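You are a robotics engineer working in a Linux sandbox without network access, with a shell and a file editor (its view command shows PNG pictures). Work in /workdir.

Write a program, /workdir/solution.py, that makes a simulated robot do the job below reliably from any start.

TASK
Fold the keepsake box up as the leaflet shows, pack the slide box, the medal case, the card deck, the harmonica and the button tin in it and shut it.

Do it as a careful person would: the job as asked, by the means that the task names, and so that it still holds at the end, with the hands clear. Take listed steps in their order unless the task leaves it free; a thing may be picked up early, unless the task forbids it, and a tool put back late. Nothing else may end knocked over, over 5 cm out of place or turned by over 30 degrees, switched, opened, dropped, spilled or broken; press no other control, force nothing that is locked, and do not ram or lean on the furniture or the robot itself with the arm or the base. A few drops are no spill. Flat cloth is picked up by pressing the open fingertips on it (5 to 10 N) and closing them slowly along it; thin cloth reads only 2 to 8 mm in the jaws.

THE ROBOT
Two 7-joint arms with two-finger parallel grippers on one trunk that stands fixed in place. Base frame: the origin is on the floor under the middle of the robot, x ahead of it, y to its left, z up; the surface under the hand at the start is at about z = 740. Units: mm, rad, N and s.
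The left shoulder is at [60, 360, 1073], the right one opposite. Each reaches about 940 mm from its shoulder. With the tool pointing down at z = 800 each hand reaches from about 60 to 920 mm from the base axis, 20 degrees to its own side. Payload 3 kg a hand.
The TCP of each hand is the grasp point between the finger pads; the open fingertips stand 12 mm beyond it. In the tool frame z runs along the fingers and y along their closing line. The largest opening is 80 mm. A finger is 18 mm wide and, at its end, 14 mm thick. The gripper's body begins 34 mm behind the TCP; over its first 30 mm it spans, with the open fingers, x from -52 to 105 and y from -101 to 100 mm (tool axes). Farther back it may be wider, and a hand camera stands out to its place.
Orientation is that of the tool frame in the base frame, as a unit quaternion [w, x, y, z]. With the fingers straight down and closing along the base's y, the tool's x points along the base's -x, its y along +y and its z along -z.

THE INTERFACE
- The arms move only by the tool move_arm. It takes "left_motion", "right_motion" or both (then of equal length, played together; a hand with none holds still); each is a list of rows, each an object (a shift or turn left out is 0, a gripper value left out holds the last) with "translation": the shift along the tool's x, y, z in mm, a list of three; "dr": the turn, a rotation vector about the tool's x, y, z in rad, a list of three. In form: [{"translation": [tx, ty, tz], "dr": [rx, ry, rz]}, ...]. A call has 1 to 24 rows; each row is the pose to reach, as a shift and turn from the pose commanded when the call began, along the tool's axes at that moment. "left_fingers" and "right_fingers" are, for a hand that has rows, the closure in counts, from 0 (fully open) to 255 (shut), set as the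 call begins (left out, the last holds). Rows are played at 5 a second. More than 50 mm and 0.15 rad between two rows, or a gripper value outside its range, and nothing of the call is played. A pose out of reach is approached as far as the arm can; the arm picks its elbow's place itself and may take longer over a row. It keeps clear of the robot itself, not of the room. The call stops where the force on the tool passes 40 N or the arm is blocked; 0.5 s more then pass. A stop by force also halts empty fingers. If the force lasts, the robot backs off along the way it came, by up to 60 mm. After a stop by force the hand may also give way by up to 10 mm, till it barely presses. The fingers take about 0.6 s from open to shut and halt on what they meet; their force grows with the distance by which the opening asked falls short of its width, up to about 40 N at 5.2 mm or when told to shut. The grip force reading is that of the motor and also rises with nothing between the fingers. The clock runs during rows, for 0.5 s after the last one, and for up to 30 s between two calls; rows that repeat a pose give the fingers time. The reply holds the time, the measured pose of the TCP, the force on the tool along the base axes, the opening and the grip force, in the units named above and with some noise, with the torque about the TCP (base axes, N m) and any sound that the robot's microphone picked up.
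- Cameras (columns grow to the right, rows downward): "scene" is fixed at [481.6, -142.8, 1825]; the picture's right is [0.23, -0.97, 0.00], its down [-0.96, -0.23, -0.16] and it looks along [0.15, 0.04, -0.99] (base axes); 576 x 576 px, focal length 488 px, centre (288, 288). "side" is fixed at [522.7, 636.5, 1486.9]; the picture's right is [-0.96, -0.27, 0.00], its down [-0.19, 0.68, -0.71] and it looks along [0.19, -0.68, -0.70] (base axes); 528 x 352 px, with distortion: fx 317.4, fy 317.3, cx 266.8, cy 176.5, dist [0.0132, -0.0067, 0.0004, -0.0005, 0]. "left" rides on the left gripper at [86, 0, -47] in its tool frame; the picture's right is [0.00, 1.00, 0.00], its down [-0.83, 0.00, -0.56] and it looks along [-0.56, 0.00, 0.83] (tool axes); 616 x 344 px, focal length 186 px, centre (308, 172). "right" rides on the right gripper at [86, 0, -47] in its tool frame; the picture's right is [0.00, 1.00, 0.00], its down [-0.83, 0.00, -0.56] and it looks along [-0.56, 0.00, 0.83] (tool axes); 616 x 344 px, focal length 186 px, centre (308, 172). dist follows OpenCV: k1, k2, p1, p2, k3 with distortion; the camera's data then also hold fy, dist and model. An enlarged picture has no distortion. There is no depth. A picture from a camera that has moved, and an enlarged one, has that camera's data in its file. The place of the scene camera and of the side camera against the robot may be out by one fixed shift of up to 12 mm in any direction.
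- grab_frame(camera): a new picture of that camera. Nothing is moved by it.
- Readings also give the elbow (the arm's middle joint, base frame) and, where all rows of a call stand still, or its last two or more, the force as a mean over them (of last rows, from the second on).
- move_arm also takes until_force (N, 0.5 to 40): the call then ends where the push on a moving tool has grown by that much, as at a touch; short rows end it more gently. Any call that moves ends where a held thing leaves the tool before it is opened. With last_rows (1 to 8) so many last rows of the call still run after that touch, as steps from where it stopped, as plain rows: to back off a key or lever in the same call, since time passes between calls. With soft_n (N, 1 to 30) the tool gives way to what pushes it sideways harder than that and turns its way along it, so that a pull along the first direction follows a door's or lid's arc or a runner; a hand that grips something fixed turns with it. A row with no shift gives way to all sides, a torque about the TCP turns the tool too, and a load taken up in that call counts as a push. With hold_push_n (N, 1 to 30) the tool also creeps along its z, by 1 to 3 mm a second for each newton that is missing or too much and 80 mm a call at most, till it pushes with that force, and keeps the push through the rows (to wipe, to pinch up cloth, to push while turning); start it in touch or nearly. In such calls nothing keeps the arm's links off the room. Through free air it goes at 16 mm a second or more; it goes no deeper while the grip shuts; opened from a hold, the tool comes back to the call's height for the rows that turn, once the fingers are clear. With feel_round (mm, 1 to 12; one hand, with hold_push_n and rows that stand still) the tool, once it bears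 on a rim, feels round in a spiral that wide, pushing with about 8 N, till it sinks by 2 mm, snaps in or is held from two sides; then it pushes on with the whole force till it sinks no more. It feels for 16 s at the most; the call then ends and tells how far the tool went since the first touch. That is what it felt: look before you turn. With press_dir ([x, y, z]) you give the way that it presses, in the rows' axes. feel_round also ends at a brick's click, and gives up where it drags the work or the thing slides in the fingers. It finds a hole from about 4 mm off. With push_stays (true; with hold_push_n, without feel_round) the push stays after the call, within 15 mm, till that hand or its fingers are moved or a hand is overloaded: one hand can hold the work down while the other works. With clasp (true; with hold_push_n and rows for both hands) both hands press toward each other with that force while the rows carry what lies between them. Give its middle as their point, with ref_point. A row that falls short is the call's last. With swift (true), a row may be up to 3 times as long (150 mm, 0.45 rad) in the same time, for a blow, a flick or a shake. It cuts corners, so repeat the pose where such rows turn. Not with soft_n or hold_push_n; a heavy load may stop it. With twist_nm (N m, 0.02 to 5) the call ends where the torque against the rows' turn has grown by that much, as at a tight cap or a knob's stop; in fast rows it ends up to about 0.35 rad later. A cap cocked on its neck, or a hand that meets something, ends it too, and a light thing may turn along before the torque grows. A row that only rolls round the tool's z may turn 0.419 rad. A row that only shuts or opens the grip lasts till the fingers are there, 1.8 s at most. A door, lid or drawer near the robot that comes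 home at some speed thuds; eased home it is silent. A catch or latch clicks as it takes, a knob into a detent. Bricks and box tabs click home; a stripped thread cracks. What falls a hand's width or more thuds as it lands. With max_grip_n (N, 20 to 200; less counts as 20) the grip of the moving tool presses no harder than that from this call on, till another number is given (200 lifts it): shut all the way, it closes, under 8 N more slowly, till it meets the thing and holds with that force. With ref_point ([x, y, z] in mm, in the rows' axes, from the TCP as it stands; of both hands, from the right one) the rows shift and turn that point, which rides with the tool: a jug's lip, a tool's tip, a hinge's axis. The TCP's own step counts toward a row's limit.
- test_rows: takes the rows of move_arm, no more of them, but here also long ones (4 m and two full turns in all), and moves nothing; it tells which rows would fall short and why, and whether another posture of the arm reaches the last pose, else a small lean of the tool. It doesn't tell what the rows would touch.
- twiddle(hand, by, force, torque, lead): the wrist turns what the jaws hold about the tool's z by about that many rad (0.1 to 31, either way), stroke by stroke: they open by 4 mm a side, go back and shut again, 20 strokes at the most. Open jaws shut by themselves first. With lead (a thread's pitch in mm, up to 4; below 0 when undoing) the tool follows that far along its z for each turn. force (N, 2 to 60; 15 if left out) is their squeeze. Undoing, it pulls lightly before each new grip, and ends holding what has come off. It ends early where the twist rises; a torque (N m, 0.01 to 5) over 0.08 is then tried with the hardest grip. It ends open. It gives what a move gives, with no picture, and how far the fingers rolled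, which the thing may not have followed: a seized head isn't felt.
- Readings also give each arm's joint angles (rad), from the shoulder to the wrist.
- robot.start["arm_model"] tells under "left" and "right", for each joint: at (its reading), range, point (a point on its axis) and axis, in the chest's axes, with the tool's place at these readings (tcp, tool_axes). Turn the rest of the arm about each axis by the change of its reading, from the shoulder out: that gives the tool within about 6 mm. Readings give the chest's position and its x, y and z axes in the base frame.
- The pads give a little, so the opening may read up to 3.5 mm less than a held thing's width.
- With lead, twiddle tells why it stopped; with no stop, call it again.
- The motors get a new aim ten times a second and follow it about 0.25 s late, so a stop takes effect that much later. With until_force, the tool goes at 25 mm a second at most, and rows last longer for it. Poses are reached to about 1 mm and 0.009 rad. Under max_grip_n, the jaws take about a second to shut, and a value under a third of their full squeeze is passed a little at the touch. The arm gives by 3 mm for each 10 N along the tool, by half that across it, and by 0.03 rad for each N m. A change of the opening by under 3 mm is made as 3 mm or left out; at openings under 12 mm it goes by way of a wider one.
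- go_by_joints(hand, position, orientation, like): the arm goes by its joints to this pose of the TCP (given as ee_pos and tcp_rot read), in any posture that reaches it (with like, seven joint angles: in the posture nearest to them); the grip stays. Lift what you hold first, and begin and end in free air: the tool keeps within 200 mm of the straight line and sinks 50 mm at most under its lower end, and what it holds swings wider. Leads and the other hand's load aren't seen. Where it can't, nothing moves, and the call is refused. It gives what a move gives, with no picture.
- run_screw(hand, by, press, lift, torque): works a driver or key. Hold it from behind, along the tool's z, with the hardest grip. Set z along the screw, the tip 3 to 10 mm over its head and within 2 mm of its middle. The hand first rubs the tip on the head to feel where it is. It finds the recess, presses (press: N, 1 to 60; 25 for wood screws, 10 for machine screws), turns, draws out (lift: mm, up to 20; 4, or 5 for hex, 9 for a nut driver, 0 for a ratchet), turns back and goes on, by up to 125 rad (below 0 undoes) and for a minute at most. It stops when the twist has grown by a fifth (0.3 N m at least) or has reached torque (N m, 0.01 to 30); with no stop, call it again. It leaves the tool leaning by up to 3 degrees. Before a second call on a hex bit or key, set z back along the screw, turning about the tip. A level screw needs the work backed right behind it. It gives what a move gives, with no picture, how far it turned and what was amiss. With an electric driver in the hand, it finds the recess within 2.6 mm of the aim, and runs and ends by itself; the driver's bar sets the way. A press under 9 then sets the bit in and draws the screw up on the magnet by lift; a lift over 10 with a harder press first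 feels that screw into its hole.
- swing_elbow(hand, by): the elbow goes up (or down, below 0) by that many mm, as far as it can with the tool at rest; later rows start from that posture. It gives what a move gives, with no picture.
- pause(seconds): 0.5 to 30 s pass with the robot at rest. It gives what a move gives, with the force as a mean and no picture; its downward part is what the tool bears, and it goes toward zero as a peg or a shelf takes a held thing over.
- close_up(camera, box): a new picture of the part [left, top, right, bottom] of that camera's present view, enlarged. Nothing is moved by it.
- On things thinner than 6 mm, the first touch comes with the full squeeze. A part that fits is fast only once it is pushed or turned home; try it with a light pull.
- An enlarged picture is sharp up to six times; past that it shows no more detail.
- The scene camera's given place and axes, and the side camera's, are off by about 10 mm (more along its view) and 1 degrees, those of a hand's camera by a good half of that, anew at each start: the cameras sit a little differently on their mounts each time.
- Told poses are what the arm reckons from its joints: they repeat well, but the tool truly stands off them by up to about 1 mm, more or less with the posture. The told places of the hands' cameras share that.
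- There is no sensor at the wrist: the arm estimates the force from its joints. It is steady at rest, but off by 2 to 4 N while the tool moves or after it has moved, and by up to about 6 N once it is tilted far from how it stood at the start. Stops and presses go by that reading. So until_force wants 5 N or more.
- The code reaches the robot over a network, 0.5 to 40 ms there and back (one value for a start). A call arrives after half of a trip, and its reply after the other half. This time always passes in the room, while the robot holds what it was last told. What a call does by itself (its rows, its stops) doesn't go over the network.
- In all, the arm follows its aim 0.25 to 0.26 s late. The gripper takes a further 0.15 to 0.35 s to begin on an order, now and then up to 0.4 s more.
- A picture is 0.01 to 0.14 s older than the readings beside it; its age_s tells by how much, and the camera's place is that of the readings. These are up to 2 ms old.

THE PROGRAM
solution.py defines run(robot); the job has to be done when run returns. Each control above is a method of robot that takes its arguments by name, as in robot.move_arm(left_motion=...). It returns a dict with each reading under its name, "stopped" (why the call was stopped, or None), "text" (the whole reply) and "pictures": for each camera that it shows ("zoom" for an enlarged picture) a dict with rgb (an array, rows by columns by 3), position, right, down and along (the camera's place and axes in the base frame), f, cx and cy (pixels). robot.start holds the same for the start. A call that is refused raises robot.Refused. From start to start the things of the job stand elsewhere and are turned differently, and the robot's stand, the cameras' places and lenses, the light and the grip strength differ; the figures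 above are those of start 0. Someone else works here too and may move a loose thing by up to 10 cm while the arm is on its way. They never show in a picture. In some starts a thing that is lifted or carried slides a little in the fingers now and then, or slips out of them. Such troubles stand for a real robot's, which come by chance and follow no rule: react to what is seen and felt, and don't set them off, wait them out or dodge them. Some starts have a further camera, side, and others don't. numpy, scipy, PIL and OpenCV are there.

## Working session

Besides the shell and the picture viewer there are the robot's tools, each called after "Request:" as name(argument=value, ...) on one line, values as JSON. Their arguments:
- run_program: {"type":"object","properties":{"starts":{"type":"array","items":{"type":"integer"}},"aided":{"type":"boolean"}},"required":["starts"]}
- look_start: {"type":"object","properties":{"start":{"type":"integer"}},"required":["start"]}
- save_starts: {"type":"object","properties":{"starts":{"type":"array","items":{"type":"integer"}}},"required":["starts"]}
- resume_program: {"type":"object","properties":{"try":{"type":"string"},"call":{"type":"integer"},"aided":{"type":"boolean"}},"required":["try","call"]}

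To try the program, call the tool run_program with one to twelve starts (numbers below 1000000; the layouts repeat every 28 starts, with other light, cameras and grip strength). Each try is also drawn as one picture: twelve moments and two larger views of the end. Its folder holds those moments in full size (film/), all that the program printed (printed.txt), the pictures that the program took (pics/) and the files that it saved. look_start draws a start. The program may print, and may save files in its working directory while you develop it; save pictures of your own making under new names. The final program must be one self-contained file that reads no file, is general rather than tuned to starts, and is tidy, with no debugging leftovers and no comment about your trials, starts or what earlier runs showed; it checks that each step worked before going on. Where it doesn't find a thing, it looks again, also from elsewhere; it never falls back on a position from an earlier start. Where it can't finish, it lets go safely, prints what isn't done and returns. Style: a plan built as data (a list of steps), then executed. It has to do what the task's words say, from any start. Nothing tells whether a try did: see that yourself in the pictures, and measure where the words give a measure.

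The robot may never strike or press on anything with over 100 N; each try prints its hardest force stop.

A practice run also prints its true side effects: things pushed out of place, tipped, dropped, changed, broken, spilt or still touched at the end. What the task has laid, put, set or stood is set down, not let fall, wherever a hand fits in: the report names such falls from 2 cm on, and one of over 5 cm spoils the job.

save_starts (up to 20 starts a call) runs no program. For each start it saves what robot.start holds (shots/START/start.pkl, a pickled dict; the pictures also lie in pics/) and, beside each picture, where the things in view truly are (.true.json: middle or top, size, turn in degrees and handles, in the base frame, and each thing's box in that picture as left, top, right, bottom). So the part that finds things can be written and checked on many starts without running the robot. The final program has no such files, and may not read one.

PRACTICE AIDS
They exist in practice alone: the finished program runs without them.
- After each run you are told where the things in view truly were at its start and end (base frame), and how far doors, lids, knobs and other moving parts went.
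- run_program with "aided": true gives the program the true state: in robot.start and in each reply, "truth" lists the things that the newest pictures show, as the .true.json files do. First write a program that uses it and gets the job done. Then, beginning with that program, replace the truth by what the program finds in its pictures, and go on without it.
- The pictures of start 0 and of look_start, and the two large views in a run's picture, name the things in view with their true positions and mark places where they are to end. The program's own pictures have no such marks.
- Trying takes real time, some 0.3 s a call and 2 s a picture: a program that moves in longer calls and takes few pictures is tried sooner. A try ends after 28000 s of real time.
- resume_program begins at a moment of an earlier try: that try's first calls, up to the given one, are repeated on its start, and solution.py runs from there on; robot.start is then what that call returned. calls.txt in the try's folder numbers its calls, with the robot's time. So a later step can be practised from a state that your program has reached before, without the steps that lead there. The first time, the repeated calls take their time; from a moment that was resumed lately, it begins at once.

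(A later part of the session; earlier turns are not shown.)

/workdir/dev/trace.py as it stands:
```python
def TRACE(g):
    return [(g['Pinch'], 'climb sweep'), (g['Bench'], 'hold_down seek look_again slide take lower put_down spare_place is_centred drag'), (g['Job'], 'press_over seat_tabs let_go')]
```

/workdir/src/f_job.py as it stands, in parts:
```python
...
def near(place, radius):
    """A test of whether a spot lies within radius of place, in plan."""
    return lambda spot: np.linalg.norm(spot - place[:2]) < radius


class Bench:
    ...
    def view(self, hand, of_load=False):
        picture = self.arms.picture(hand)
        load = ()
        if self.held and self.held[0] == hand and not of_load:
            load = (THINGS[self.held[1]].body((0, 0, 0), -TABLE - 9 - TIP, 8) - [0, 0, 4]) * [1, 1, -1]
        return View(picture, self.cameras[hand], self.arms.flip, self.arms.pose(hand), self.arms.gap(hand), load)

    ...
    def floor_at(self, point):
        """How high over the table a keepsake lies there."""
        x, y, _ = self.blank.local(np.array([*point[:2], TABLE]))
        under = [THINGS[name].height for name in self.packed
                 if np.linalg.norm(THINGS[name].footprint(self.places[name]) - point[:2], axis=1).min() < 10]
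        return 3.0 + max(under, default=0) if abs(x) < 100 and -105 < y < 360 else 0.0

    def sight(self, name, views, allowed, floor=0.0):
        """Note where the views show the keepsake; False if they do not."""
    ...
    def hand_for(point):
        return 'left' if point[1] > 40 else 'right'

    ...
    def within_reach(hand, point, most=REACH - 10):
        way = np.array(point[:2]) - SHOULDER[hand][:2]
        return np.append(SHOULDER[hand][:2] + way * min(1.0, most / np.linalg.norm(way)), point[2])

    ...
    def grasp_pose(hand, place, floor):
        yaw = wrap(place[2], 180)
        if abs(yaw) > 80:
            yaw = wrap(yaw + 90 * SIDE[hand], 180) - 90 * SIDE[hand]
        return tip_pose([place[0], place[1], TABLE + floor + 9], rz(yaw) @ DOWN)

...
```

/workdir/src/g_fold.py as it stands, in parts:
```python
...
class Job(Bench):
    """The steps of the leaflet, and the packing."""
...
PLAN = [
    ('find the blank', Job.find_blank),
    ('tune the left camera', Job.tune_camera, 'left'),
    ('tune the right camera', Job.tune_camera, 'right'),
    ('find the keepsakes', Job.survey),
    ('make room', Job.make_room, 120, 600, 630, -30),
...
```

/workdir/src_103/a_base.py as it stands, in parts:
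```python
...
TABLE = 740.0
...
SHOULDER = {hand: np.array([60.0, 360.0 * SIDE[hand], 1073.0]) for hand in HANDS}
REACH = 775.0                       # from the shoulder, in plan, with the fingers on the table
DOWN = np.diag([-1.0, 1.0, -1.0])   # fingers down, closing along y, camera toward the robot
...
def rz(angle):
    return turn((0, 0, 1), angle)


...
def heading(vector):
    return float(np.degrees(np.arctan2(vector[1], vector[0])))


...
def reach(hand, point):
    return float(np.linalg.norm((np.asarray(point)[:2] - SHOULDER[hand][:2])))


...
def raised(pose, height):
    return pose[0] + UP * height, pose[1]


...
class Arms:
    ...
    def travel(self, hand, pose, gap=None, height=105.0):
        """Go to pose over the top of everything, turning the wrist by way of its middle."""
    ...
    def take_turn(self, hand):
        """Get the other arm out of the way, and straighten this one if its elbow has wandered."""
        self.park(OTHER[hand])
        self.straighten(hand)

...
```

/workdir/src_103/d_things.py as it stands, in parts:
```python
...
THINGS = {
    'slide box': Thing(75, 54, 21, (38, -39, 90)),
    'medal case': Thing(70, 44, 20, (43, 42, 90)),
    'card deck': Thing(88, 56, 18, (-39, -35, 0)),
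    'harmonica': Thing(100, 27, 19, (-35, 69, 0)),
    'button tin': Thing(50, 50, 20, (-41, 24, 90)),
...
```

```bash
cd /workdir; sed -n 1,290p src/g_fold.py
```

```text
# The roll of the inner wall: y and z of the inner fingertip's edge, the hand's lean and its gap.
ROLL = ((-150, 70, 36, 45), (-122, 58, 36, 45), (-99, 57, 36, 45), (-85, 61, 36, 45), (-72.5, 64, 36, 45),
        (-68, 53, 27, 46), (-68.5, 43.5, 19, 42.5), (-72, 34.5, 11, 37.5), (-76, 26, 3, 33))

# The tucking in of the flap: the angles of the lid and the flap that the fingers are set for.
FOLD_FLAP = ((73, 25), (73, 45), (73, 62), (73, 78), (73, 94))
SINK_FLAP = ((74, 117), (78, 117), (81, 110), (83, 101))


def along_front(angle):
    """The direction, as (y, z), of a front panel that has been raised by angle."""
    return unit(180 - angle)


class Job(Bench):
    """The steps of the leaflet, and the packing."""

    def raise_panel(self, name, aim, least):
        """Fold a panel up till it stays at about aim, and at least at least."""
        hand = self.hand_for(self.blank.point(*PANELS[name].hinge))

        def poses():
            crease = Crease(self.blank, name, hand)
            return [crease.above(-170, 82), crease.above(-5, 72)]

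        goal, swept = aim / SET, None
        for _ in range(14):
            self.arms.take_turn(hand)
            self.look(hand, poses, {name: (-4, 124)}, gap=80)
            crease = Crease(self.blank, name, hand)
            if crease.angle > least:
                return
            if swept == goal:
                goal = min(goal + (aim - crease.angle) / SET, 178)
            if name != 'near side' and self.off_place() > (25 if reach(hand, crease.origin) < REACH - 15 else 12):
                self.settle()
                swept = None
                continue
            pinch = Pinch(self.arms, hand, crease, self.gain[hand])
            try:
                swept = pinch.sweep(goal) if crease.length * unit(crease.angle)[1] > 23 else pinch.climb()
            except Stopped:
                swept = None
            pinch.leave()
        raise GiveUp(f'the {name} does not stay up')

    def crease_sides(self):
        """Press both side walls far over, so that they stay upright."""
        self.settle(leeway=20)
        self.hold_down('left', 240)
        for name in ('far side', 'near side'):
            def poses():
                crease = Crease(self.blank, name, 'right')
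                return [crease.above(-150, 90), crease.above(0, 85)]

            ears = [name.replace('side', end + ' ear') for end in ('front', 'back')]
            self.look('right', poses, {name: (40, 124)}, gap=0)
            for goal in (160, 164, 168):
                if self.blank[name] < 90:
                    self.press_over('right', Crease(self.blank, name, 'right'), goal)
                    self.blank[ears[0]] = self.blank[ears[1]] = -42
                    self.look('right', poses, {name: (40, 124), ears[1]: (-56, 4)})
            if self.blank[name] < 84:
                raise GiveUp(f'the {name} leans out')
        self.release()

    def press_over(self, hand, crease, goal, most=31):
        """Push a standing wall inward with shut fingers, then press on its edge till it is at goal."""
        arms = self.arms

        def pose(angle, radius, off=0.0):
            out, height = radius * unit(angle) + (HALF_CARD + off) * unit(angle - 90)
            return crease.pose(crease.point(out, HALF_CARD + height), 0, 0)

        start = pose(crease.angle, 43, 11)
        arms.move(hand, [raised(start, 45), start])
        zero = arms.force(hand)
        arms.move(hand, [pose(90, 43), pose(105, 43), pose(120, 46), pose(130, 52), pose(135, 56)], step=8)
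        for _ in range(14):
            height = arms.pose(hand)[0][2] - TIP - TABLE - 2.8
            angle = 180 - np.degrees(np.arcsin(np.clip(height / crease.length, 0, 1)))
            if angle > goal:
                break
            shift = arms.trim(hand, zero + most * UP, 3.5)
            lead = (crease.point(crease.length * unit(angle + 3)[0] + FINGER - 5, 0) - arms.pose(hand)[0]) @ crease.out
            arms.move(hand, [(arms.aim[hand][0] + shift + (np.clip(lead, -3, 3) - shift @ crease.out) * crease.out,
                              crease.level)] * 3)
        arms.pause(4)
        arms.move(hand, [pose(150, 47), pose(135, 43), pose(120, 43), pose(105, 43), pose(90, 43, 3)], step=6)
        arms.rise(hand, 45)

    def fold_ears(self, end, aim):
        """Swing the two ears of one end in, while the other hand keeps the blank down."""
        hand, sign = ('left', 1) if end == 'back' else ('right', -1)
        self.settle(leeway=20)
        self.hold_down(OTHER[hand], -185 if end == 'back' else 220)
        for side, across in (('far', 1), ('near', -1)):
            name = f'{side} {end} ear'

            def pose(angle, off=0.0):
                rotation = self.blank.axes @ rx(-20 * sign) @ DOWN
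                along, normal = unit(angle - 90), unit(angle)
                spot = (42 if angle > 0 else 30) * along - (HALF_CARD + off) * normal
                spot[0] -= HALF_FINGER * np.clip(5 * normal[0], -1, 1)
                if angle < 0:
                    spot[0] = 59.8 * along[0] - HALF_CARD - HALF_FINGER - off
                point = self.blank.point(across * (101.6 - spot[0]), sign * (103.2 - spot[1]), 20)
                return tip_pose(point, rotation, y=-sign * FINGER)

            def poses():
                return [self.hover(across * 90, sign * 110, 110)]

            for attempt in range(4):
                self.look(hand, poses, {name: (-56, 100)}, gap=0)
                if self.blank[name] > 45:
                    break
                if attempt == 3:
                    raise GiveUp(f'the {name} does not stay in')
                first = min(self.blank[name] - 6, -10)
                self.arms.move(hand, [raised(pose(first, 6), 60), pose(first, 6)])
                goal = aim / SET
                path = (first / 2, 1, 10, 20, 30, 45, 60, 75, 90, 105, 120, 135, goal)
                self.arms.move(hand, [pose(angle) for angle in path], step=7)
                self.arms.pause(4)
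                self.arms.move(hand, [pose(angle) for angle in (130, 110, 90, 75)], step=8)
                self.arms.rise(hand, 60)
                self.blank[name], self.blank[f'{side} side'] = aim, 89
            self.blank[name] = aim
        self.arms.park(hand)
        self.release()

    def look_at_front(self, spans):
        self.arms.straighten('right')
        self.look('right', lambda: [self.hover(0, -240, 100), self.hover(0, -140, 130)], spans, gap=56)

    def raise_front(self):
        """Lift the front wall, with the standing inner wall as its handle."""
        arms, blank = self.arms, self.blank
        self.settle(leeway=20)
        self.hold_down('left', 220)
        for _ in range(4):
            self.look_at_front({'front wall': (-2, 94), 'wall top': (10, 110)})
            low = blank['front wall']
            if low > 33:
                return

            def pose(angle, out=0.0):
                handle = 75 + angle / 3
                y, z = [-106.5, HALF_CARD] + 51.1 * along_front(angle) + (36.5 + out) * along_front(handle)
                return blank.point(0, y, z), blank.axes @ rx(90 - handle) @ DOWN

            arms.move('right', [raised(pose(low, 45), 30), pose(low, 45), pose(low)])
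            arms.grip('right', 0, rows=6, max_grip_n=20)
            if 1 < arms.gap('right') < 6:
                arms.move('right', [pose(angle) for angle in np.linspace(low, 88, 8)], step=4)
                arms.pause(4)
                arms.move('right', [pose(75), pose(62)], step=5)
                blank['front wall'], blank['wall top'] = 46, 43
            arms.grip('right', 44, max_grip_n=200)
            arms.rise('right', 60)
        raise GiveUp('the front wall does not stay up')

    def jaws(self, y, z, lean, gap):
        """The pose with the right hand astride the front wall, its inner fingertip's edge at (y, z)."""
        return tip_pose(self.blank.point(0, y, z), self.blank.axes @ rx(lean) @ DOWN, y=gap / 2)

    def roll_inner_wall(self):
        """Stand the front wall up with the outer finger, and roll the inner wall down with the inner one."""
        if not self.holder:
            self.hold_down('left', 220)
        self.arms.travel('right', self.jaws(-172, 80, 36, 45), gap=45, height=135)
        for y, z, lean, gap in ROLL:
            self.arms.move('right', [self.jaws(y, z, lean, gap)], gap, step=6, swing=3.5)
        self.release()

    def astride(self, lean):
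        """The pose with the double wall deep between the fingers."""
        return self.blank.point(0, -103.2, 26), self.blank.axes @ rx(lean) @ DOWN

    def press_wall(self, gap, strokes=0, force=28):
        """Press on the double wall with the palm. Each stroke draws its top inward, while the fingers give way."""
        arms = self.arms
        arms.grip('right', gap, max_grip_n=200)
        arms.move('right', [self.astride(0)], swing=4)
        wanted = arms.force('right') + force * UP
        arms.bear('right', wanted, limit=3)
        for stroke in range(1, strokes + 1):
            arms.shift('right', self.blank.axes @ [0, 3, 0], gap + 4 * min(stroke, 3), step=1)
            arms.bear('right', wanted, limit=2, steps=2)
        arms.pause(3)
        arms.shift('right', UP * (self.astride(0)[0] - arms.aim['right'][0])[2], gap, step=4)

    def seat_tabs(self):
        """Pinch the double wall and rock the hand, which works the tabs into their slots, till they click."""
        arms = self.arms
        arms.move('right', [self.jaws(-78, 14, -12, 35)], gap=35, step=8, swing=3.5)
        for _ in range(4):
            arms.move('right', [self.astride(-12)] * 5, gap=0, step=3, max_grip_n=24)
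            for _ in range(4):
                if not arms.clicks:
                    arms.move('right', [self.astride(lean) for lean in (3, 3, -12, -12)], swing=2)
            if not arms.clicks and arms.gap('right') > 14:
                self.press_wall(arms.gap('right') + 6, strokes=6)
            elif not arms.clicks:
                self.press_wall(15, strokes=2)
                self.press_wall(10)
                self.press_wall(13)
            if arms.clicks:
                self.press_wall(32, force=33)
                break
        else:
            arms.grip('right', 80)
        arms.rise('right', 70)

    def lock_front(self):
        """Roll the inner wall over the ears, and press its tabs into their slots."""
        arms, blank = self.arms, self.blank
        for attempt in range(5):
            if attempt or not self.holder:
                self.look_at_front({'front wall': (30, 94), 'inner wall': (0, 110)})
            if blank['front wall'] < 82:
                arms.clicks = 0
                self.roll_inner_wall()
            else:
                arms.travel('right', self.jaws(-70, 30, 0, 50), gap=50)
            blank['front wall'], blank['wall top'], blank['inner wall'] = 89, 70, 50
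            self.seat_tabs()
            if arms.clicks:
                blank['wall top'] = blank['inner wall'] = 90
                self.look_at_front({'front wall': (30, 94)})
                if blank['front wall'] > 82:
                    return
        raise GiveUp('the tabs of the front wall do not catch')

    # ---- packing

    def is_packed(self, name):
        corners = self.blank.local(THINGS[name].body(self.places[name]))
        return bool((abs(corners[:, :2]) < 104).all())

    def pack(self, name):
        """Lay a keepsake in its place in the box."""
        arms, blank = self.arms, self.blank
        x, y, yaw = THINGS[name].spot
        for attempt in range(10):
            hand = self.approach(name)
            if not self.take(hand, name):
                continue

            def pose(height=0.0, nudge=0.0):
                return self.hover(*([x, y] + nudge * unit(yaw)), 12 + height, -yaw * SIDE[hand])

            arms.shift(hand, 15 * UP, step=8)
            self.look(hand, lambda: [self.hover(0, 0, 72), pose(60)])
            if not self.holds(hand, name):
                self.held = None
                self.seek(name)
                continue
            if attempt < 5 and not self.is_centred(hand, name):
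                arms.move(hand, [self.hover(0, 0, 72)])
                if not self.is_centred(hand, name):
                    self.put_down(hand, name, self.places[name])
                    continue
            for nudge in (0, 7, -7, 14, -14):
                arms.move(hand, [pose(arms.aim[hand][0][2] - pose()[0][2], nudge)])
                if self.lower(hand, pose(0, nudge)):
                    break
            else:
                raise Stopped(f'the {name} does not go down in the box')
            self.places[name] = np.append(blank.point(x, y)[:2], blank.yaw + yaw)
            if not self.sight(name, [self.view(hand)], lambda spot: self.floor_at(spot) > 0, 3.0):
                self.seek(name)
            if self.is_packed(name):
                self.packed.add(name)
                return
        raise GiveUp(f'the {name} is not in the box')

    # ---- the lid

    def lid_point(self, back, lid, length):
        """The point (y, z) that lies at length along the lid."""
        return [106.5, HALF_CARD] + 51.1 * unit(back) + length * unit(back + lid)

    def look_at_lid(self, hand):
        self.arms.take_turn(hand)
        self.look(hand, lambda: [self.hover(-200, 160 + 100 * SIDE[hand], 260)],
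                  {'back wall': (0, 90), 'lid': (0, 70)}, gap=50)

    def on_flap(self, back, lid, lean, pull=0.0, out=0.0):
        """The pose of a hand that holds the flap, at these angles of the back wall, the lid and the hand."""
```

```bash
cd /workdir; sed -n 290,530p src/g_fold.py; cat dev/mk.py dev/wrap.py dev/off.py
```

```text
        """The pose of a hand that holds the flap, at these angles of the back wall, the lid and the hand."""
        y, z = self.lid_point(back, lid, 203.5 + pull) + (30 + out) * unit(90 + lean)
        return self.blank.point(-30, y, z), self.blank.axes @ rx(lean) @ ry(-15) @ DOWN

    def take_flap(self, hand):
        """Grip the flap, and return the angles at which it is held."""
        back, lid = self.blank['back wall'], self.blank['lid']
        angles = back, lid, np.clip(back + lid + self.blank['flap'] - 75, -12, 55)
        self.arms.move(hand, [self.on_flap(*angles, out=70), self.on_flap(*angles)], gap=60)
        self.arms.grip(hand, 0, rows=6, max_grip_n=20)
        self.check_flap(hand)
        return angles

    def check_flap(self, hand):
        if not 1 < self.arms.gap(hand) < 7:
            raise Stopped('the flap is not in the fingers')

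    def swing_lid(self, hand, first, last, pull=0.0):
        """Swing the held flap from the first angles to the last, on an arc that is wider than the lid's by pull."""
        self.blank['back wall'] = 28        # where it springs back to, should the hand have to let go
        for stretch in np.split(np.linspace(0, 1, 31)[1:], 10):
            way = [first + np.subtract(last, first) * [part, min(1, 3.5 * part), part] for part in stretch]
            self.arms.move(hand, [self.on_flap(*angles, pull) for angles in way], step=14)
            self.arms.tuck_elbow(hand)
            self.check_flap(hand)

    def swing_back_wall(self, hold, force, top, end):
        """Swing the flap to the angles top and then to end, while the right hand presses on the box at hold()."""
        arms = self.arms
        arms.take_turn('right')
        self.look('right', lambda: [self.hover(0, -80, 130)], gap=0)
        arms.travel('right', raised(hold(), 70))
        self.press_on('right', hold(), force)
        self.look('left', lambda: [self.hover(-70, 330, self.blank.height + 75)], gap=50)
        self.swing_lid('left', self.take_flap('left'), top, pull=4)
        arms.pause(4)
        self.swing_lid('left', top, end, pull=2)
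        arms.pause(3)
        arms.grip('left', 64, max_grip_n=200)
        arms.move('left', [self.on_flap(*end, out=70)])
        self.blank['back wall'] = end[0]
        self.release()

    def crease_back_wall(self):
        """Bend the back wall with the base held down and the lid taut, so that the lid's own crease stays stiff."""
        for _ in range(3):
            self.look_at_lid('left')
            if self.blank['back wall'] > 10:
                return
            self.swing_back_wall(lambda: self.hover(0, -5, 3, -45), 25, (62, 0, 3), (25, 0, -10))
        raise GiveUp('the back wall does not take a crease')

    def fold_back_wall(self):
        """Fold the back wall upright and, since it does not stay so by itself, lay it open again for the packing."""
        def hold():
            return tip_pose(self.blank.point(35, -104.5, 54), self.blank.axes @ rx(42) @ DOWN, y=-FINGER)

        self.look_at_lid('left')
        for _ in range(3):
            self.swing_back_wall(hold, 13, (95, 0, 28), (0.5, 0, 12))
            self.look_at_lid('left')
            if self.blank['back wall'] + self.blank['lid'] < 11:
                return
        raise GiveUp('the lid does not stay open')

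    def draw_box_along(self, *place):
        """Draw the box by its front wall to where both hands reach the lid."""
        self.choose_work_place(*place)
        self.drag('right', lambda: self.hover(0, -103.2, 38), 9.5, 15)

    def backing(self, x, y, z, lean):
        """The left hand's pose for leaning its shut fingers on the box from behind."""
        return tip_pose(self.blank.point(x, y, z), self.blank.axes @ rx(-lean) @ rz(-90) @ DOWN, x=-HALF_FINGER)

    def raise_lid(self):
        """Stand the back wall and the lid up, and back them with the left hand."""
        arms, blank = self.arms, self.blank
        self.look_at_lid('right')
        if blank['lid'] > 30:
            raise GiveUp('the lid has sprung open')
        upright = 88, 8, 66
        self.swing_lid('right', self.take_flap('right'), upright)
        self.holder = 'left'
        blank['back wall'], blank['lid'], blank['flap'] = 86, 6, 58
        arms.move('left', [self.backing(-65, 220, 130, 55)], gap=0)
        arms.move('left', [self.backing(-65, 120, 112, 55), self.backing(-65, 104, 112, 55)], step=12)
        arms.pause(2)
        arms.aim['left'] = arms.pose('left')
        arms.grip('right', 60, max_grip_n=200)
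        arms.move('right', [self.on_flap(*upright, out=55)], gap=80)
        self.look('right', lambda: [self.hover(-40, -90, 260)], {'lid': (-4, 36)})
        arms.park('right')

    def straddle(self, lid, flap, back=45.0, gap=None, lean=None):
        """The right hand's pose and gap with one fingertip on the lid and the other on the flap."""
        on_lid = self.lid_point(88, lid, 203 - back) + HALF_CARD * unit(lid - 2)
        on_flap = self.lid_point(88, lid, 203) + 22 * unit(88 + lid + flap) + HALF_CARD * unit(lid + flap - 2)
        gap = gap or float(np.linalg.norm(on_lid - on_flap))
        lean = heading(on_lid - on_flap) if lean is None else lean
        return tip_pose(self.blank.point(35, *on_lid), self.blank.axes @ rx(lean) @ DOWN, y=gap / 2), gap

    def lid_slope(self):
        """Look by how many degrees the lid stands open."""
        self.blank['back wall'], self.blank['flap'] = 88, 87
        self.look('right', lambda: [self.hover(-40, -90, 260), self.hover(-140, -110, 195)],
                  {'lid': (36, 100), 'back wall': (36, 90), 'flap': (36, 92)}, gap=80)
        if self.blank['back wall'] < 70:
            raise GiveUp('the back wall has not come up')
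        return 180 - self.blank['back wall'] - self.blank['lid']

    def pinch_lid(self, angles, more=0):
        """Take the right hand's fingertips through these angles of the lid and the flap."""
        for lid, flap in angles:
            pose, gap = self.straddle(lid, flap + more)
            self.arms.move('right', [pose] * 2, gap, step=10, swing=3.5)

    def tuck_flap(self):
        """Bring the lid down and tuck its flap in behind the front wall, with the left hand as a stop for the box."""
        arms, blank = self.arms, self.blank
        if not self.holder:
            self.raise_lid()
        position, rotation = arms.aim['left']
        behind = blank.local(position + rotation @ [-HALF_FINGER, 0, TIP])[1] + 18
        start = tip_pose(blank.point(35, behind, 237), blank.axes @ rx(-8) @ DOWN, y=40)
        arms.travel('right', raised(start, 60), height=325)
        if arms.touch('right', start, 9):
            raise Stopped('the fingers do not pass the top of the lid')
        arms.move('right', [self.straddle(lid, 105, 18 + lid / 5, 80, -8)[0] for lid in (8, 16, 24, 32)], step=12)
        arms.move('left', [self.backing(-65, 122, 112, 55), self.backing(30, 122, 40, 35),
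                           self.backing(30, 109.3, 40, 35)], step=12)
        descent = [(lid, 105, 25, 80, -10) for lid in (40, 48, 56, 62, 68, 73)]
        for _ in range(3):
            arms.move('right', [self.straddle(*angles)[0] for angles in descent], step=12)
            free = arms.force('right')[2]
            self.pinch_lid(FOLD_FLAP)
            for more in (0, 12, 24):
                self.pinch_lid(SINK_FLAP, more)
                if arms.force('right')[2] < free + 9:       # else the flap's edge stands on the front wall
                    break
            pose, gap = self.straddle(*SINK_FLAP[-1], gap=56)
            arms.move('right', [pose] * 3, gap)
            arms.rise('right', 190)
            blank['lid'] = 86
            if self.lid_slope() < 14:
                return
            arms.travel('right', self.straddle(*descent[0])[0], height=270)
        raise GiveUp('the flap does not go in')

    def press_lid(self):
        """Press the lid flush with the walls."""
        arms = self.arms
        for _ in range(3):
            arms.travel('right', self.hover(0, -60, 85), gap=0, height=135)
            arms.touch('right', self.hover(0, -60, 53), 14)
            arms.pause(4)
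            arms.rise('right', 60)
            if self.holder:
                self.holder = None
                arms.shift('left', self.blank.axes @ [0, 60, 0])
                arms.park('left')
            self.blank['lid'] = 92
            if self.lid_slope() < 3.5:
                return
        raise GiveUp('the lid does not stay shut')

    def let_go(self):
        """Put down what is held, open the fingers and take both hands clear, the one that holds the blank last."""
        arms = self.arms
        for hand in sorted(HANDS, key=lambda hand: hand == self.holder):
            try:
                if self.held and self.held[0] == hand and self.holds(hand, self.held[1]):
                    name = self.held[1]
                    self.put_down(hand, name, self.places[name])
                if arms.gap(hand) > 1:
                    arms.grip(hand, 80, max_grip_n=200)
                if hand != self.holder:
                    arms.lift(hand, self.blank.height + 50)
                arms.park(hand)
            except (Stopped, GiveUp, arms.robot.Refused):
                continue
        self.held = self.holder = None

    def stand_clear(self):
        for hand in HANDS:
            self.arms.park(hand)


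PLAN = [
    ('find the blank', Job.find_blank),
    ('tune the left camera', Job.tune_camera, 'left'),
    ('tune the right camera', Job.tune_camera, 'right'),
    ('find the keepsakes', Job.survey),
    ('make room', Job.make_room, 120, 600, 630, -30),
    ('raise the near side wall', Job.raise_panel, 'near side', 73, 62),
    ('draw the blank into reach', Job.settle),
    ('raise the far side wall', Job.raise_panel, 'far side', 73, 62),
    ('crease the side walls upright', Job.crease_sides),
    ('fold the back ears in', Job.fold_ears, 'back', 88),
    ('fold the front ears in', Job.fold_ears, 'front', 85),
    ('shift the blank till the wings lie on the table', Job.shift_blank, 150, 600, 700, -30),
    ('crease the inner wall', Job.raise_panel, 'wall top', 66, 52),
    ('raise the front wall', Job.raise_front),
    ('roll the inner wall into its slots', Job.lock_front),
    ('raise the far wing', Job.raise_panel, 'far wing', 97, 91),
    ('raise the near wing', Job.raise_panel, 'near wing', 97, 91),
    ('raise the flap', Job.raise_panel, 'flap', 58, 48),
    ('draw the box into reach', Job.shift_blank, 150, 600, 655, -30),
    ('crease the back wall', Job.crease_back_wall),
    ('fold the back wall up and open it again', Job.fold_back_wall),
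    *[(f'pack the {name}', Job.pack, name) for name in THINGS],
    ('draw the box along', Job.draw_box_along, 112, 620, 660, -205),
    ('raise the back wall and the lid', Job.raise_lid),
    ('bring the lid down and tuck its flap in', Job.tuck_flap),
    ('press the lid shut', Job.press_lid),
    ('take the hands clear', Job.stand_clear),
]


def carry_out(job, action, arguments, tries=3):
    """Do one step; where a move of it is stopped, let go and begin it anew."""
    for _ in range(tries):
        try:
            return action(job, *arguments)
        except Stopped as stop:
            why = stop
            job.let_go()
    raise GiveUp(why)


def run(robot):
    job = Job(robot)
    for number, (_, action, *arguments) in enumerate(PLAN):
        try:
            carry_out(job, action, arguments)
        except (GiveUp, robot.Refused) as why:
            job.let_go()
            print(f'Gave up: {why}. Not done: ' + '; '.join(step[0] for step in PLAN[number:]))
            return
    print('The box is folded, packed and shut.')
"""mk.py [until=TITLE] [cheat=1] [resume=RUN:STEPNO] [from=TITLE] [extra=file] -> solution.py with the dev wrapper"""
import sys,glob,pickle,base64,py_compile
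a=dict(x.split('=',1) for x in sys.argv[1:])
src=''.join(open(f).read() for f in sorted(glob.glob('/workdir/src/[a-z]_*.py')))
def records(d):
    out=[]
    with open(d+'/rec.pkl','rb') as f:
        while True:
            try: out.append(pickle.load(f))
            except EOFError: return out
res=''
if 'resume' in a:
    rs=[]
    for part in a['resume'].split(','):
        run,step=part.split(':')
        d=(glob.glob(f'/workdir/runs/{run}') or glob.glob(f'/workdir/runs/{run}*'))[0]
        rec=records(d)
        r=[r for r in rec if r['kind']=='step' and r['number']==int(step)][0]
        print('resume',d.split('/')[-1],'call',r['n'],r['title'])
        rs.append(r)
    res=base64.b64encode(pickle.dumps(rs)).decode()
head=f"\n\nUNTIL={a.get('until','')!r}\nCHEAT={int(a.get('cheat',0))}\nFROM={a.get('from','')!r}\nRESUME={res!r}\n"
head+=open('/workdir/dev/trace.py').read()
extra=open('/workdir/dev/'+a['extra']).read() if 'extra' in a else ''
open(a.get('out','/workdir/solution.py'),'w').write(src+head+open('/workdir/dev/wrap.py').read()+extra)
py_compile.compile(a.get('out','/workdir/solution.py'),doraise=True)


# ======================================================================= development wrapper
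import pickle, time, base64, traceback
np.set_printoptions(precision=1, suppress=True, linewidth=200)
_LOG = open('log.txt', 'w')
_REC = open('rec.pkl', 'wb')
_G = {}
_ABBR = {'front wall': 'FW', 'wall top': 'WT', 'inner wall': 'IW', 'back wall': 'BW', 'lid': 'LID', 'flap': 'FL',
         'near side': 'NS', 'far side': 'FS', 'near front ear': 'nfe', 'far front ear': 'ffe', 'near back ear': 'nbe',
         'far back ear': 'fbe', 'near wing': 'NW', 'far wing': 'FWg'}


def _log(*a):
    p = _G['proxy']
    print(f"#{p.n} {p.t:.0f}s", *a, file=_LOG, flush=True)


def _rec(**k):
    pickle.dump(dict(k, n=_G['proxy'].n), _REC); _REC.flush()


class _Proxy:
    def __init__(s, robot, n):
        s.r, s.n, s.start, s.Refused, s.fresh, s.t = robot, n, robot.start, robot.Refused, {}, robot.start['time_s']
        s.take(robot.start); s.last = robot.start

    def take(s, r):
        s.t = r.get('time_s', s.t)
        if r.get('truth'):
            s.fresh = {t['name']: t for t in r['truth']}

    def __getattr__(s, name):
        f = getattr(s.r, name)

        def call(**kw):
            s.n += 1
            try:
                r = f(**kw)
            except s.Refused as e:
                _log('REFUSED', name, e); raise
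            s.take(r)
            extra = {k: v for k, v in r.items() if k not in s.start and k not in ('truth', 'text') and not any(w in k for w in ('allow', 'mean force', 'taken', 'stops so far', 'stopped in', 'still pressing'))}
            if name == 'move_arm':
                h = 'left' if 'left_motion' in kw else 'right'
                _rec(kind='move', hand=h, t=s.t, pos=r[h + '_ee_pos'], rot=r[h + '_tcp_rot'], F=r[h + '_contact_force'], gap=r[h + '_finger_gap'],
                     gf=r[h + '_finger_force'], q={x: r[x + '_joint angles'] for x in HANDS}, truth=_tstr(), stopped=r['stopped'],
                     opts={k: v for k, v in kw.items() if 'motion' not in k}, rows=len(kw[h + '_motion']))
            if name == 'swing_elbow':
                _log('  elbow', kw['hand'], s.last.get(kw['hand'] + '_elbow'), '->', r[kw['hand'] + '_elbow'])
            if name != 'grab_frame':
                s.last = r
            if name in ('go_by_joints', 'swing_elbow'):
                h = kw['hand']
                _rec(kind='move', hand=h, t=s.t, pos=r[h + '_ee_pos'], rot=r[h + '_tcp_rot'], F=r[h + '_contact_force'], gap=r[h + '_finger_gap'],
                     gf=r[h + '_finger_force'], q={x: r[x + '_joint angles'] for x in HANDS}, truth=_tstr(), stopped=r['stopped'], opts={'joints': 1}, rows=0)
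            if r.get('stopped'):
                _log('  STOP', name, r['stopped'][:95], '|', _tstr())
            if extra:
                _log('  extra', str(extra)[:260])
            return r
        return call


def _mirrored():
    return 'job' in _G and _G['job'].arms.flip[1, 1] < 0


def _true():
    f = _G['proxy'].fresh
    st = np.full(3 + len(HINGES), np.nan)
    m = _mirrored()
    if 'keepsake box' in f:
        t = f['keepsake box']
        st[:3] = t['centre'][0], t['centre'][1], t['yaw']
        if m:
            st[1:3] = -st[1], wrap(180 - st[2])
    for h in HINGES:
        n = h.replace('near', 'right' if m else 'left').replace('far', 'left' if m else 'right').replace('wing', 'lid wing').replace('flap', 'lid flap')
        if 'keepsake box ' + n in f:
            st[INDEX[h]] = f['keepsake box ' + n]['now']
    return st


def _true_thing(name):
    t = _G['proxy'].fresh.get(name)
    if not t:
        return np.full(3, np.nan)
    return np.array([t['centre'][0], t['centre'][1], t['yaw']]) * ([1, -1, -1] if _mirrored() else 1)


def _tstr():
    t = _true()
    tilt = _G['proxy'].fresh.get('keepsake box', {}).get('tilt', 0)
    return f"T {t[0]:.0f} {t[1]:.0f} {t[2]:.0f} " + (f'tilt{tilt} ' if tilt else '') + ' '.join(f'{_ABBR[h]}={t[INDEX[h]]:.0f}' for h in HINGES if abs(t[INDEX[h]]) > 0.9)


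def _cmp(state):
    t = _true()
    e = state - t
    return (f"at {state[0]:.0f} {state[1]:.0f} {state[2]:.1f} err {e[0]:.1f} {e[1]:.1f} {wrap(e[2]):.1f} | " +
            ' '.join(f'{_ABBR[h]}={state[INDEX[h]]:.0f}/{t[INDEX[h]]:.0f}' for h in HINGES if abs(t[INDEX[h]]) > 0.9 or abs(state[INDEX[h]]) > 0.9))


def _hook(cls, name, before=None, after=None):
    f = getattr(cls, name)

    def g(self, *a, **k):
        ctx = before(self, *a, **k) if before else None
        r = f(self, *a, **k)
        if after:
            x = after(self, ctx, r, *a, **k)
            if x is not None:
                return x
        return r
    setattr(cls, name, g)


def _view_after(self, ctx, r, picture, camera, flip, tool, gap, load=()):
    self.n = _G['proxy'].n
    _rec(kind='view', picture={k: v for k, v in picture.items() if k != 'rgb'}, mount=camera.mount.copy(), cast=camera.cast.copy(), flip=flip, tool=tool,
         gap=gap, load=load, true=_true(), things={n: _true_thing(n) for n in THINGS})


_hook(View, '__init__', after=_view_after)
_fine = fine_fit


def fine_fit(*a, **k):
    r = _fine(*a, **k)
    _G.setdefault('shares', []).append(round(r[1], 2))
    return r


def _measure_before(self, views, spans=None):
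    _G['shares'] = []
    return self.blank.state.copy(), time.process_time()


def _measure_after(self, ctx, ok, views, spans=None):
    _rec(kind='measure', views=[v.n for v in views], prior=ctx[0], spans=spans, state=self.blank.state.copy(), ok=ok, true=_true(), shares=_G['shares'])
    _log('  measure', 'ok' if ok else 'FAILED', _G['shares'], f'{time.process_time() - ctx[1]:.1f}s', _cmp(self.blank.state))
    if CHEAT:
        t = _true()
        e = abs(self.blank.state - t)
        bad = e > np.r_[4, 6, 2, np.full(len(HINGES), 9)]
        if bad.any() or not ok:
            _log('  CHEAT', [(['x', 'y', 'yaw'] + HINGES)[i] for i in np.flatnonzero(bad)])
            self.blank.state = np.where(bad, t, self.blank.state)
            return True


_hook(Bench, 'measure', _measure_before, _measure_after)


def _sight_after(self, ctx, ok, name, views, allowed, floor=0.0):
    t = _true_thing(name)
    p = self.places.get(name, np.full(3, np.nan))
    _rec(kind='sight', views=[v.n for v in views], name=name, floor=floor, place=p, ok=ok, true=t, state=self.blank.state.copy(), before=ctx)
    _log('  sight', name, 'ok' if ok else 'FAILED', p, 'err', np.r_[p[:2] - t[:2], wrap(p[2] - t[2], 180)], _G.get('fits'))


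def _sight_before(self, name, *a, **k):
    _G['fits'] = []
    return self.places.get(name)


_hook(Bench, 'sight', _sight_before, _sight_after)
_find = find_thing


def find_thing(*a, **k):
    r = _find(*a, **k)
    _G.setdefault('fits', []).append(round(r[1], 2))
    return r


def _clear(*a, **k):
    _G['shares'] = []


_hook(Bench, 'find_blank', _clear, lambda self, c, r: _log('  found', _G['shares'], _cmp(self.blank.state)))
_hook(Bench, 'tune_camera', _clear, lambda self, c, r, hand: _log('  tuned', hand, _G['shares'], _cmp(self.blank.state), 'mount', self.cameras[hand].mount.round(2).tolist(), 'cast', self.cameras[hand].cast.round(2).tolist(), 'gain', round(self.gain[hand], 2)))
_hook(Bench, 'survey', None, lambda self, c, r: _log('  edge', self.edge, 'work', self.work.state[:3]))


def _trace(cls, name):
    def brief(a):
        return [np.round(x, 1).tolist() if isinstance(x, (np.ndarray, float)) else x for x in a if isinstance(x, (str, int, float, np.ndarray))]
    _hook(cls, name, lambda self, *a, **k: _log(' >', name, *brief(a)), lambda self, c, r, *a, **k: _log(' <', name, *brief([r]), _tstr()))


for _c, _names in TRACE(globals()):
    for _n in _names.split():
        _trace(_c, _n)


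def _save(job, number):
    d = {k: v for k, v in job.__dict__.items() if k not in ('arms', 'cameras', 'blank', 'work')}
    _rec(kind='step', number=number, title=PLAN[number][0], job=d, blank=job.blank.state, work=job.work.state, cams={h: c.__dict__ for h, c in job.cameras.items()},
         arms={k: v for k, v in job.arms.__dict__.items() if k not in ('robot', 'reply')})


_carry = carry_out


def run(robot):
    saved = pickle.loads(base64.b64decode(RESUME)) if RESUME and robot.start['time_s'] > 1 else None
    if saved:
        def _far(s):
            a = s['arms']
            return sum(np.linalg.norm(a['flip'] @ a['aim'][h][0] - robot.start[a['name'][h] + '_ee_pos']) for h in HANDS)
        saved = min(saved, key=_far)
    proxy = _G['proxy'] = _Proxy(robot, saved['n'] if saved else 0)
    job = _G['job'] = Job(proxy)
    first = 0
    if saved:
        job.__dict__.update(saved['job']); job.arms.__dict__.update(saved['arms'])
        job.blank.state, job.work.state = saved['blank'], saved['work']
        for h in HANDS:
            job.cameras[h].__dict__.update(saved['cams'][h])
        titles = [s[0] for s in PLAN]
        first = titles.index(FROM or saved['title'])
    t0 = time.time()
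    for number, (title, action, *arguments) in enumerate(PLAN):
        if number < first:
            continue
        _save(job, number)
        if UNTIL and title.startswith(UNTIL):
            print('until', title, f'call {proxy.n} t {proxy.t:.0f} real {time.time() - t0:.0f}'); return
        _log('STEP', number, title, f'(real {time.time() - t0:.0f})')
        try:
            _carry(job, getattr(Job, action.__name__), arguments)
        except (GiveUp, robot.Refused) as why:
            _log('GAVE UP', why)
            print('GAVE UP', title, why, f'call {proxy.n} t {proxy.t:.0f}')
            job.let_go()
            return
        except Exception:
            _log('CRASH', traceback.format_exc())
            print('CRASH', title, traceback.format_exc()[-400:])
            return
    _log('DONE', _tstr())
    print('DONE', f'call {proxy.n} t {proxy.t:.0f} real {time.time() - t0:.0f}')
"""offline helpers: from off import *"""
import sys,glob,pickle,json,os
import numpy as np,cv2
from PIL import Image
np.set_printoptions(precision=1,suppress=True,linewidth=200)
exec(''.join(open(f).read() for f in sorted(glob.glob('/workdir/src/[a-z]_*.py'))))
class Run:
    def __init__(s,name):
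        s.d=glob.glob(f'/workdir/runs/{name}')[0] if glob.glob(f'/workdir/runs/{name}') else glob.glob(f'/workdir/runs/{name}*')[0]
        s.r=[]
        with open(s.d+'/rec.pkl','rb') as f:
            while True:
                try: s.r.append(pickle.load(f))
                except EOFError: break
        s.vr={r['n']:r for r in s.r if r['kind']=='view'}
        files=sorted((f for f in glob.glob(s.d+'/pics/*.json') if f.endswith(('left.json','right.json'))),key=lambda f:int(os.path.basename(f).split('_')[0]))
        files=[(f,json.load(open(f))) for f in files]
        s.file={}
        for n,r in s.vr.items():
            for i,(f,j) in enumerate(files):
                if np.abs(np.array(j['position'])-r['picture']['position']).max()<0.12 and np.abs(np.array(j['along'])-r['picture']['along']).max()<2e-3:
                    s.file[n]=f[:-5]+'.png'; files=files[i+1:]; break
    def of(s,kind): return [r for r in s.r if r['kind']==kind]
    def rgb(s,n): return np.array(Image.open(s.file[n]).convert('RGB'))
    def view(s,n,cam=None):
        r=s.vr[n]
        if cam is None:
            cam=Camera(); cam.mount=r['mount'].copy(); cam.cast=r['cast'].copy()
        v=View(dict(r['picture'],rgb=s.rgb(n)),cam,r['flip'],r['tool'],r['gap'],r['load']); v.rgb=s.rgb(n); v.n=n; v.rec=r
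        return v
    def moves(s,a,b):
        for r in s.of('move'):
            if a<=r['n']<=b:
                print(f"#{r['n']} {r['hand'][0]} rows{r['rows']}",np.array(r['pos'])-[0,0,740],'F',np.array(r['F']),f"g{r['gap']:.1f} gf{r['gf']:.0f}",{k.replace('_fingers',''):(round(80*(1-v/255),1) if 'fingers' in k else v) for k,v in r['opts'].items() if k!='press_dir'},r['truth'],'STOP' if r['stopped'] else '')
def overlay(v,state,k=2,things=()):
    im=cv2.resize(v.rgb,None,fx=k,fy=k,interpolation=cv2.INTER_CUBIC)
    if state is not None:
        px,seen=v.project(faces(state)[1])
        for part in RIM_PARTS:
            if seen[part].all(): cv2.polylines(im,[np.int32(((px[part]+.5)*k-.5)*16)],True,(0,0,255),1,cv2.LINE_AA,4)
        e=v.outline(state,5)
        if e:
            m=e.misfit(unfold(state)); p,_=v.project(place(unfold(state),e.points,e.panels))
            for q,nn,mm,f in zip(p,e.normals,m,e.found):
                cv2.circle(im,tuple(np.int32((q+nn*mm+.5)*k)),2,(0,255,0) if f and abs(mm)<1.2 else (255,0,0) if f else (255,0,255),-1)
    for name,pose,floor in things:
        cv2.polylines(im,[np.int32(cv2.convexHull(np.float32(v.project(THINGS[name].body(pose,floor))[0]))*k+k/2)],True,(255,0,255),1)
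    cv2.putText(im,str(v.n),(5,20),0,.7,(255,255,0),2)
    return im
def sheet(ims,cols=2,out='/workdir/tmp/m.png'):
    ims=list(ims)
    while len(ims)%cols: ims.append(np.zeros_like(ims[0]))
    Image.fromarray(np.vstack([np.hstack(ims[i:i+cols]) for i in range(0,len(ims),cols)])).save(out)
```

```bash
cd /workdir; cat > dev/hov.py <<'EOF'


def _hover_all(self):
    arms = self.arms
    for name in THINGS:
        place = self.places[name]
        hand, floor = self.hand_for(place), self.floor_at(place)
        arms.take_turn(hand)
        if reach(hand, place) > REACH:
            spot = self.within_reach(hand, (*place[:2], TABLE + 120), 750)
            pose = spot, rz(heading(place - SHOULDER[hand])) @ DOWN
        else:
            pose = raised(self.grasp_pose(hand, place, floor), 90)
        arms.travel(hand, pose, gap=min(80, THINGS[name].width + 18))
        self.sight(name, [self.view(hand)], near(place, 130), floor)


Job._hover_all = _hover_all
PLAN.insert(4, ('hover all', Job._hover_all))
EOF
python3 dev/mk.py "until=raise the far side wall" extra=hov.py; ls runs | tail -30; cat dev/remeasure.py; cat dev/lg.sh
```

```text
102_start84
102_start86
102_start87
102_start89
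102_start91
102_start93
103_start113
103_start114
103_start115
103_start116
103_start118
103_start120
103_start124
103_start125
103_start67
103_start87
103_start89
103_start93
104_start14
104_start15
104_start16
104_start17
104_start18
104_start19
104_start20
104_start21
104_start22
104_start23
104_start24
104_start25
"""remeasure.py RUN... : re-fit all recorded measures with the present code; prints the bad ones"""
import sys
from off import *
from multiprocessing import Pool
def one(name):
    r=Run(name); out=[]; E=[]
    steps=[(s['n'],s['number']) for s in r.of('step')]
    for s in r.of('measure'):
        b=Bench.__new__(Bench); b.blank=Blank(); b.blank.state=s['prior'].copy()
        try: views=[r.view(n) for n in s['views']]
        except KeyError: continue
        ok=b.measure(views,s['spans']); e=b.blank.state-s['true']; st=max([k for n,k in steps if n<s['n']],default=0)
        e[INDEX['wall top']]+=e[INDEX['inner wall']]; e[INDEX['inner wall']]=0
        E.append(np.nan_to_num(abs(e[:3])))
        lim=np.r_[3,4,1.5,[7 if h in (s['spans'] or {}) and 'ear' not in h else 20 for h in HINGES]]
        if not ok or (abs(e)>lim).any(): out.append(f"{name} #{s['n']} step {st} ok={ok} {e[:3]} "+' '.join(f'{h}:{e[INDEX[h]]:.0f}' for h in HINGES if abs(e[INDEX[h]])>lim[INDEX[h]]))
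    return '\n'.join(out+[f'{name} n={len(E)} mean {np.mean(E,0).round(2).tolist()}'])
if __name__=='__main__':
    for o in Pool(4).map(one,sys.argv[1:]): print(o)
#!/bin/bash
# lg.sh RUN FROMSTEP [TOSTEP]
awk "/STEP $2 /{p=1} /STEP ${3:-99} /{p=0} p" /workdir/runs/$1/log.txt | grep -v "held thing left" | grep -v "changed by as much" | sed -E 's/ (FW|WT|IW|NS|FS|nfe|ffe|nbe|fbe|NW|FWg)=[-0-9\/na]+//g; s/nan//g' | cut -c1-150
```

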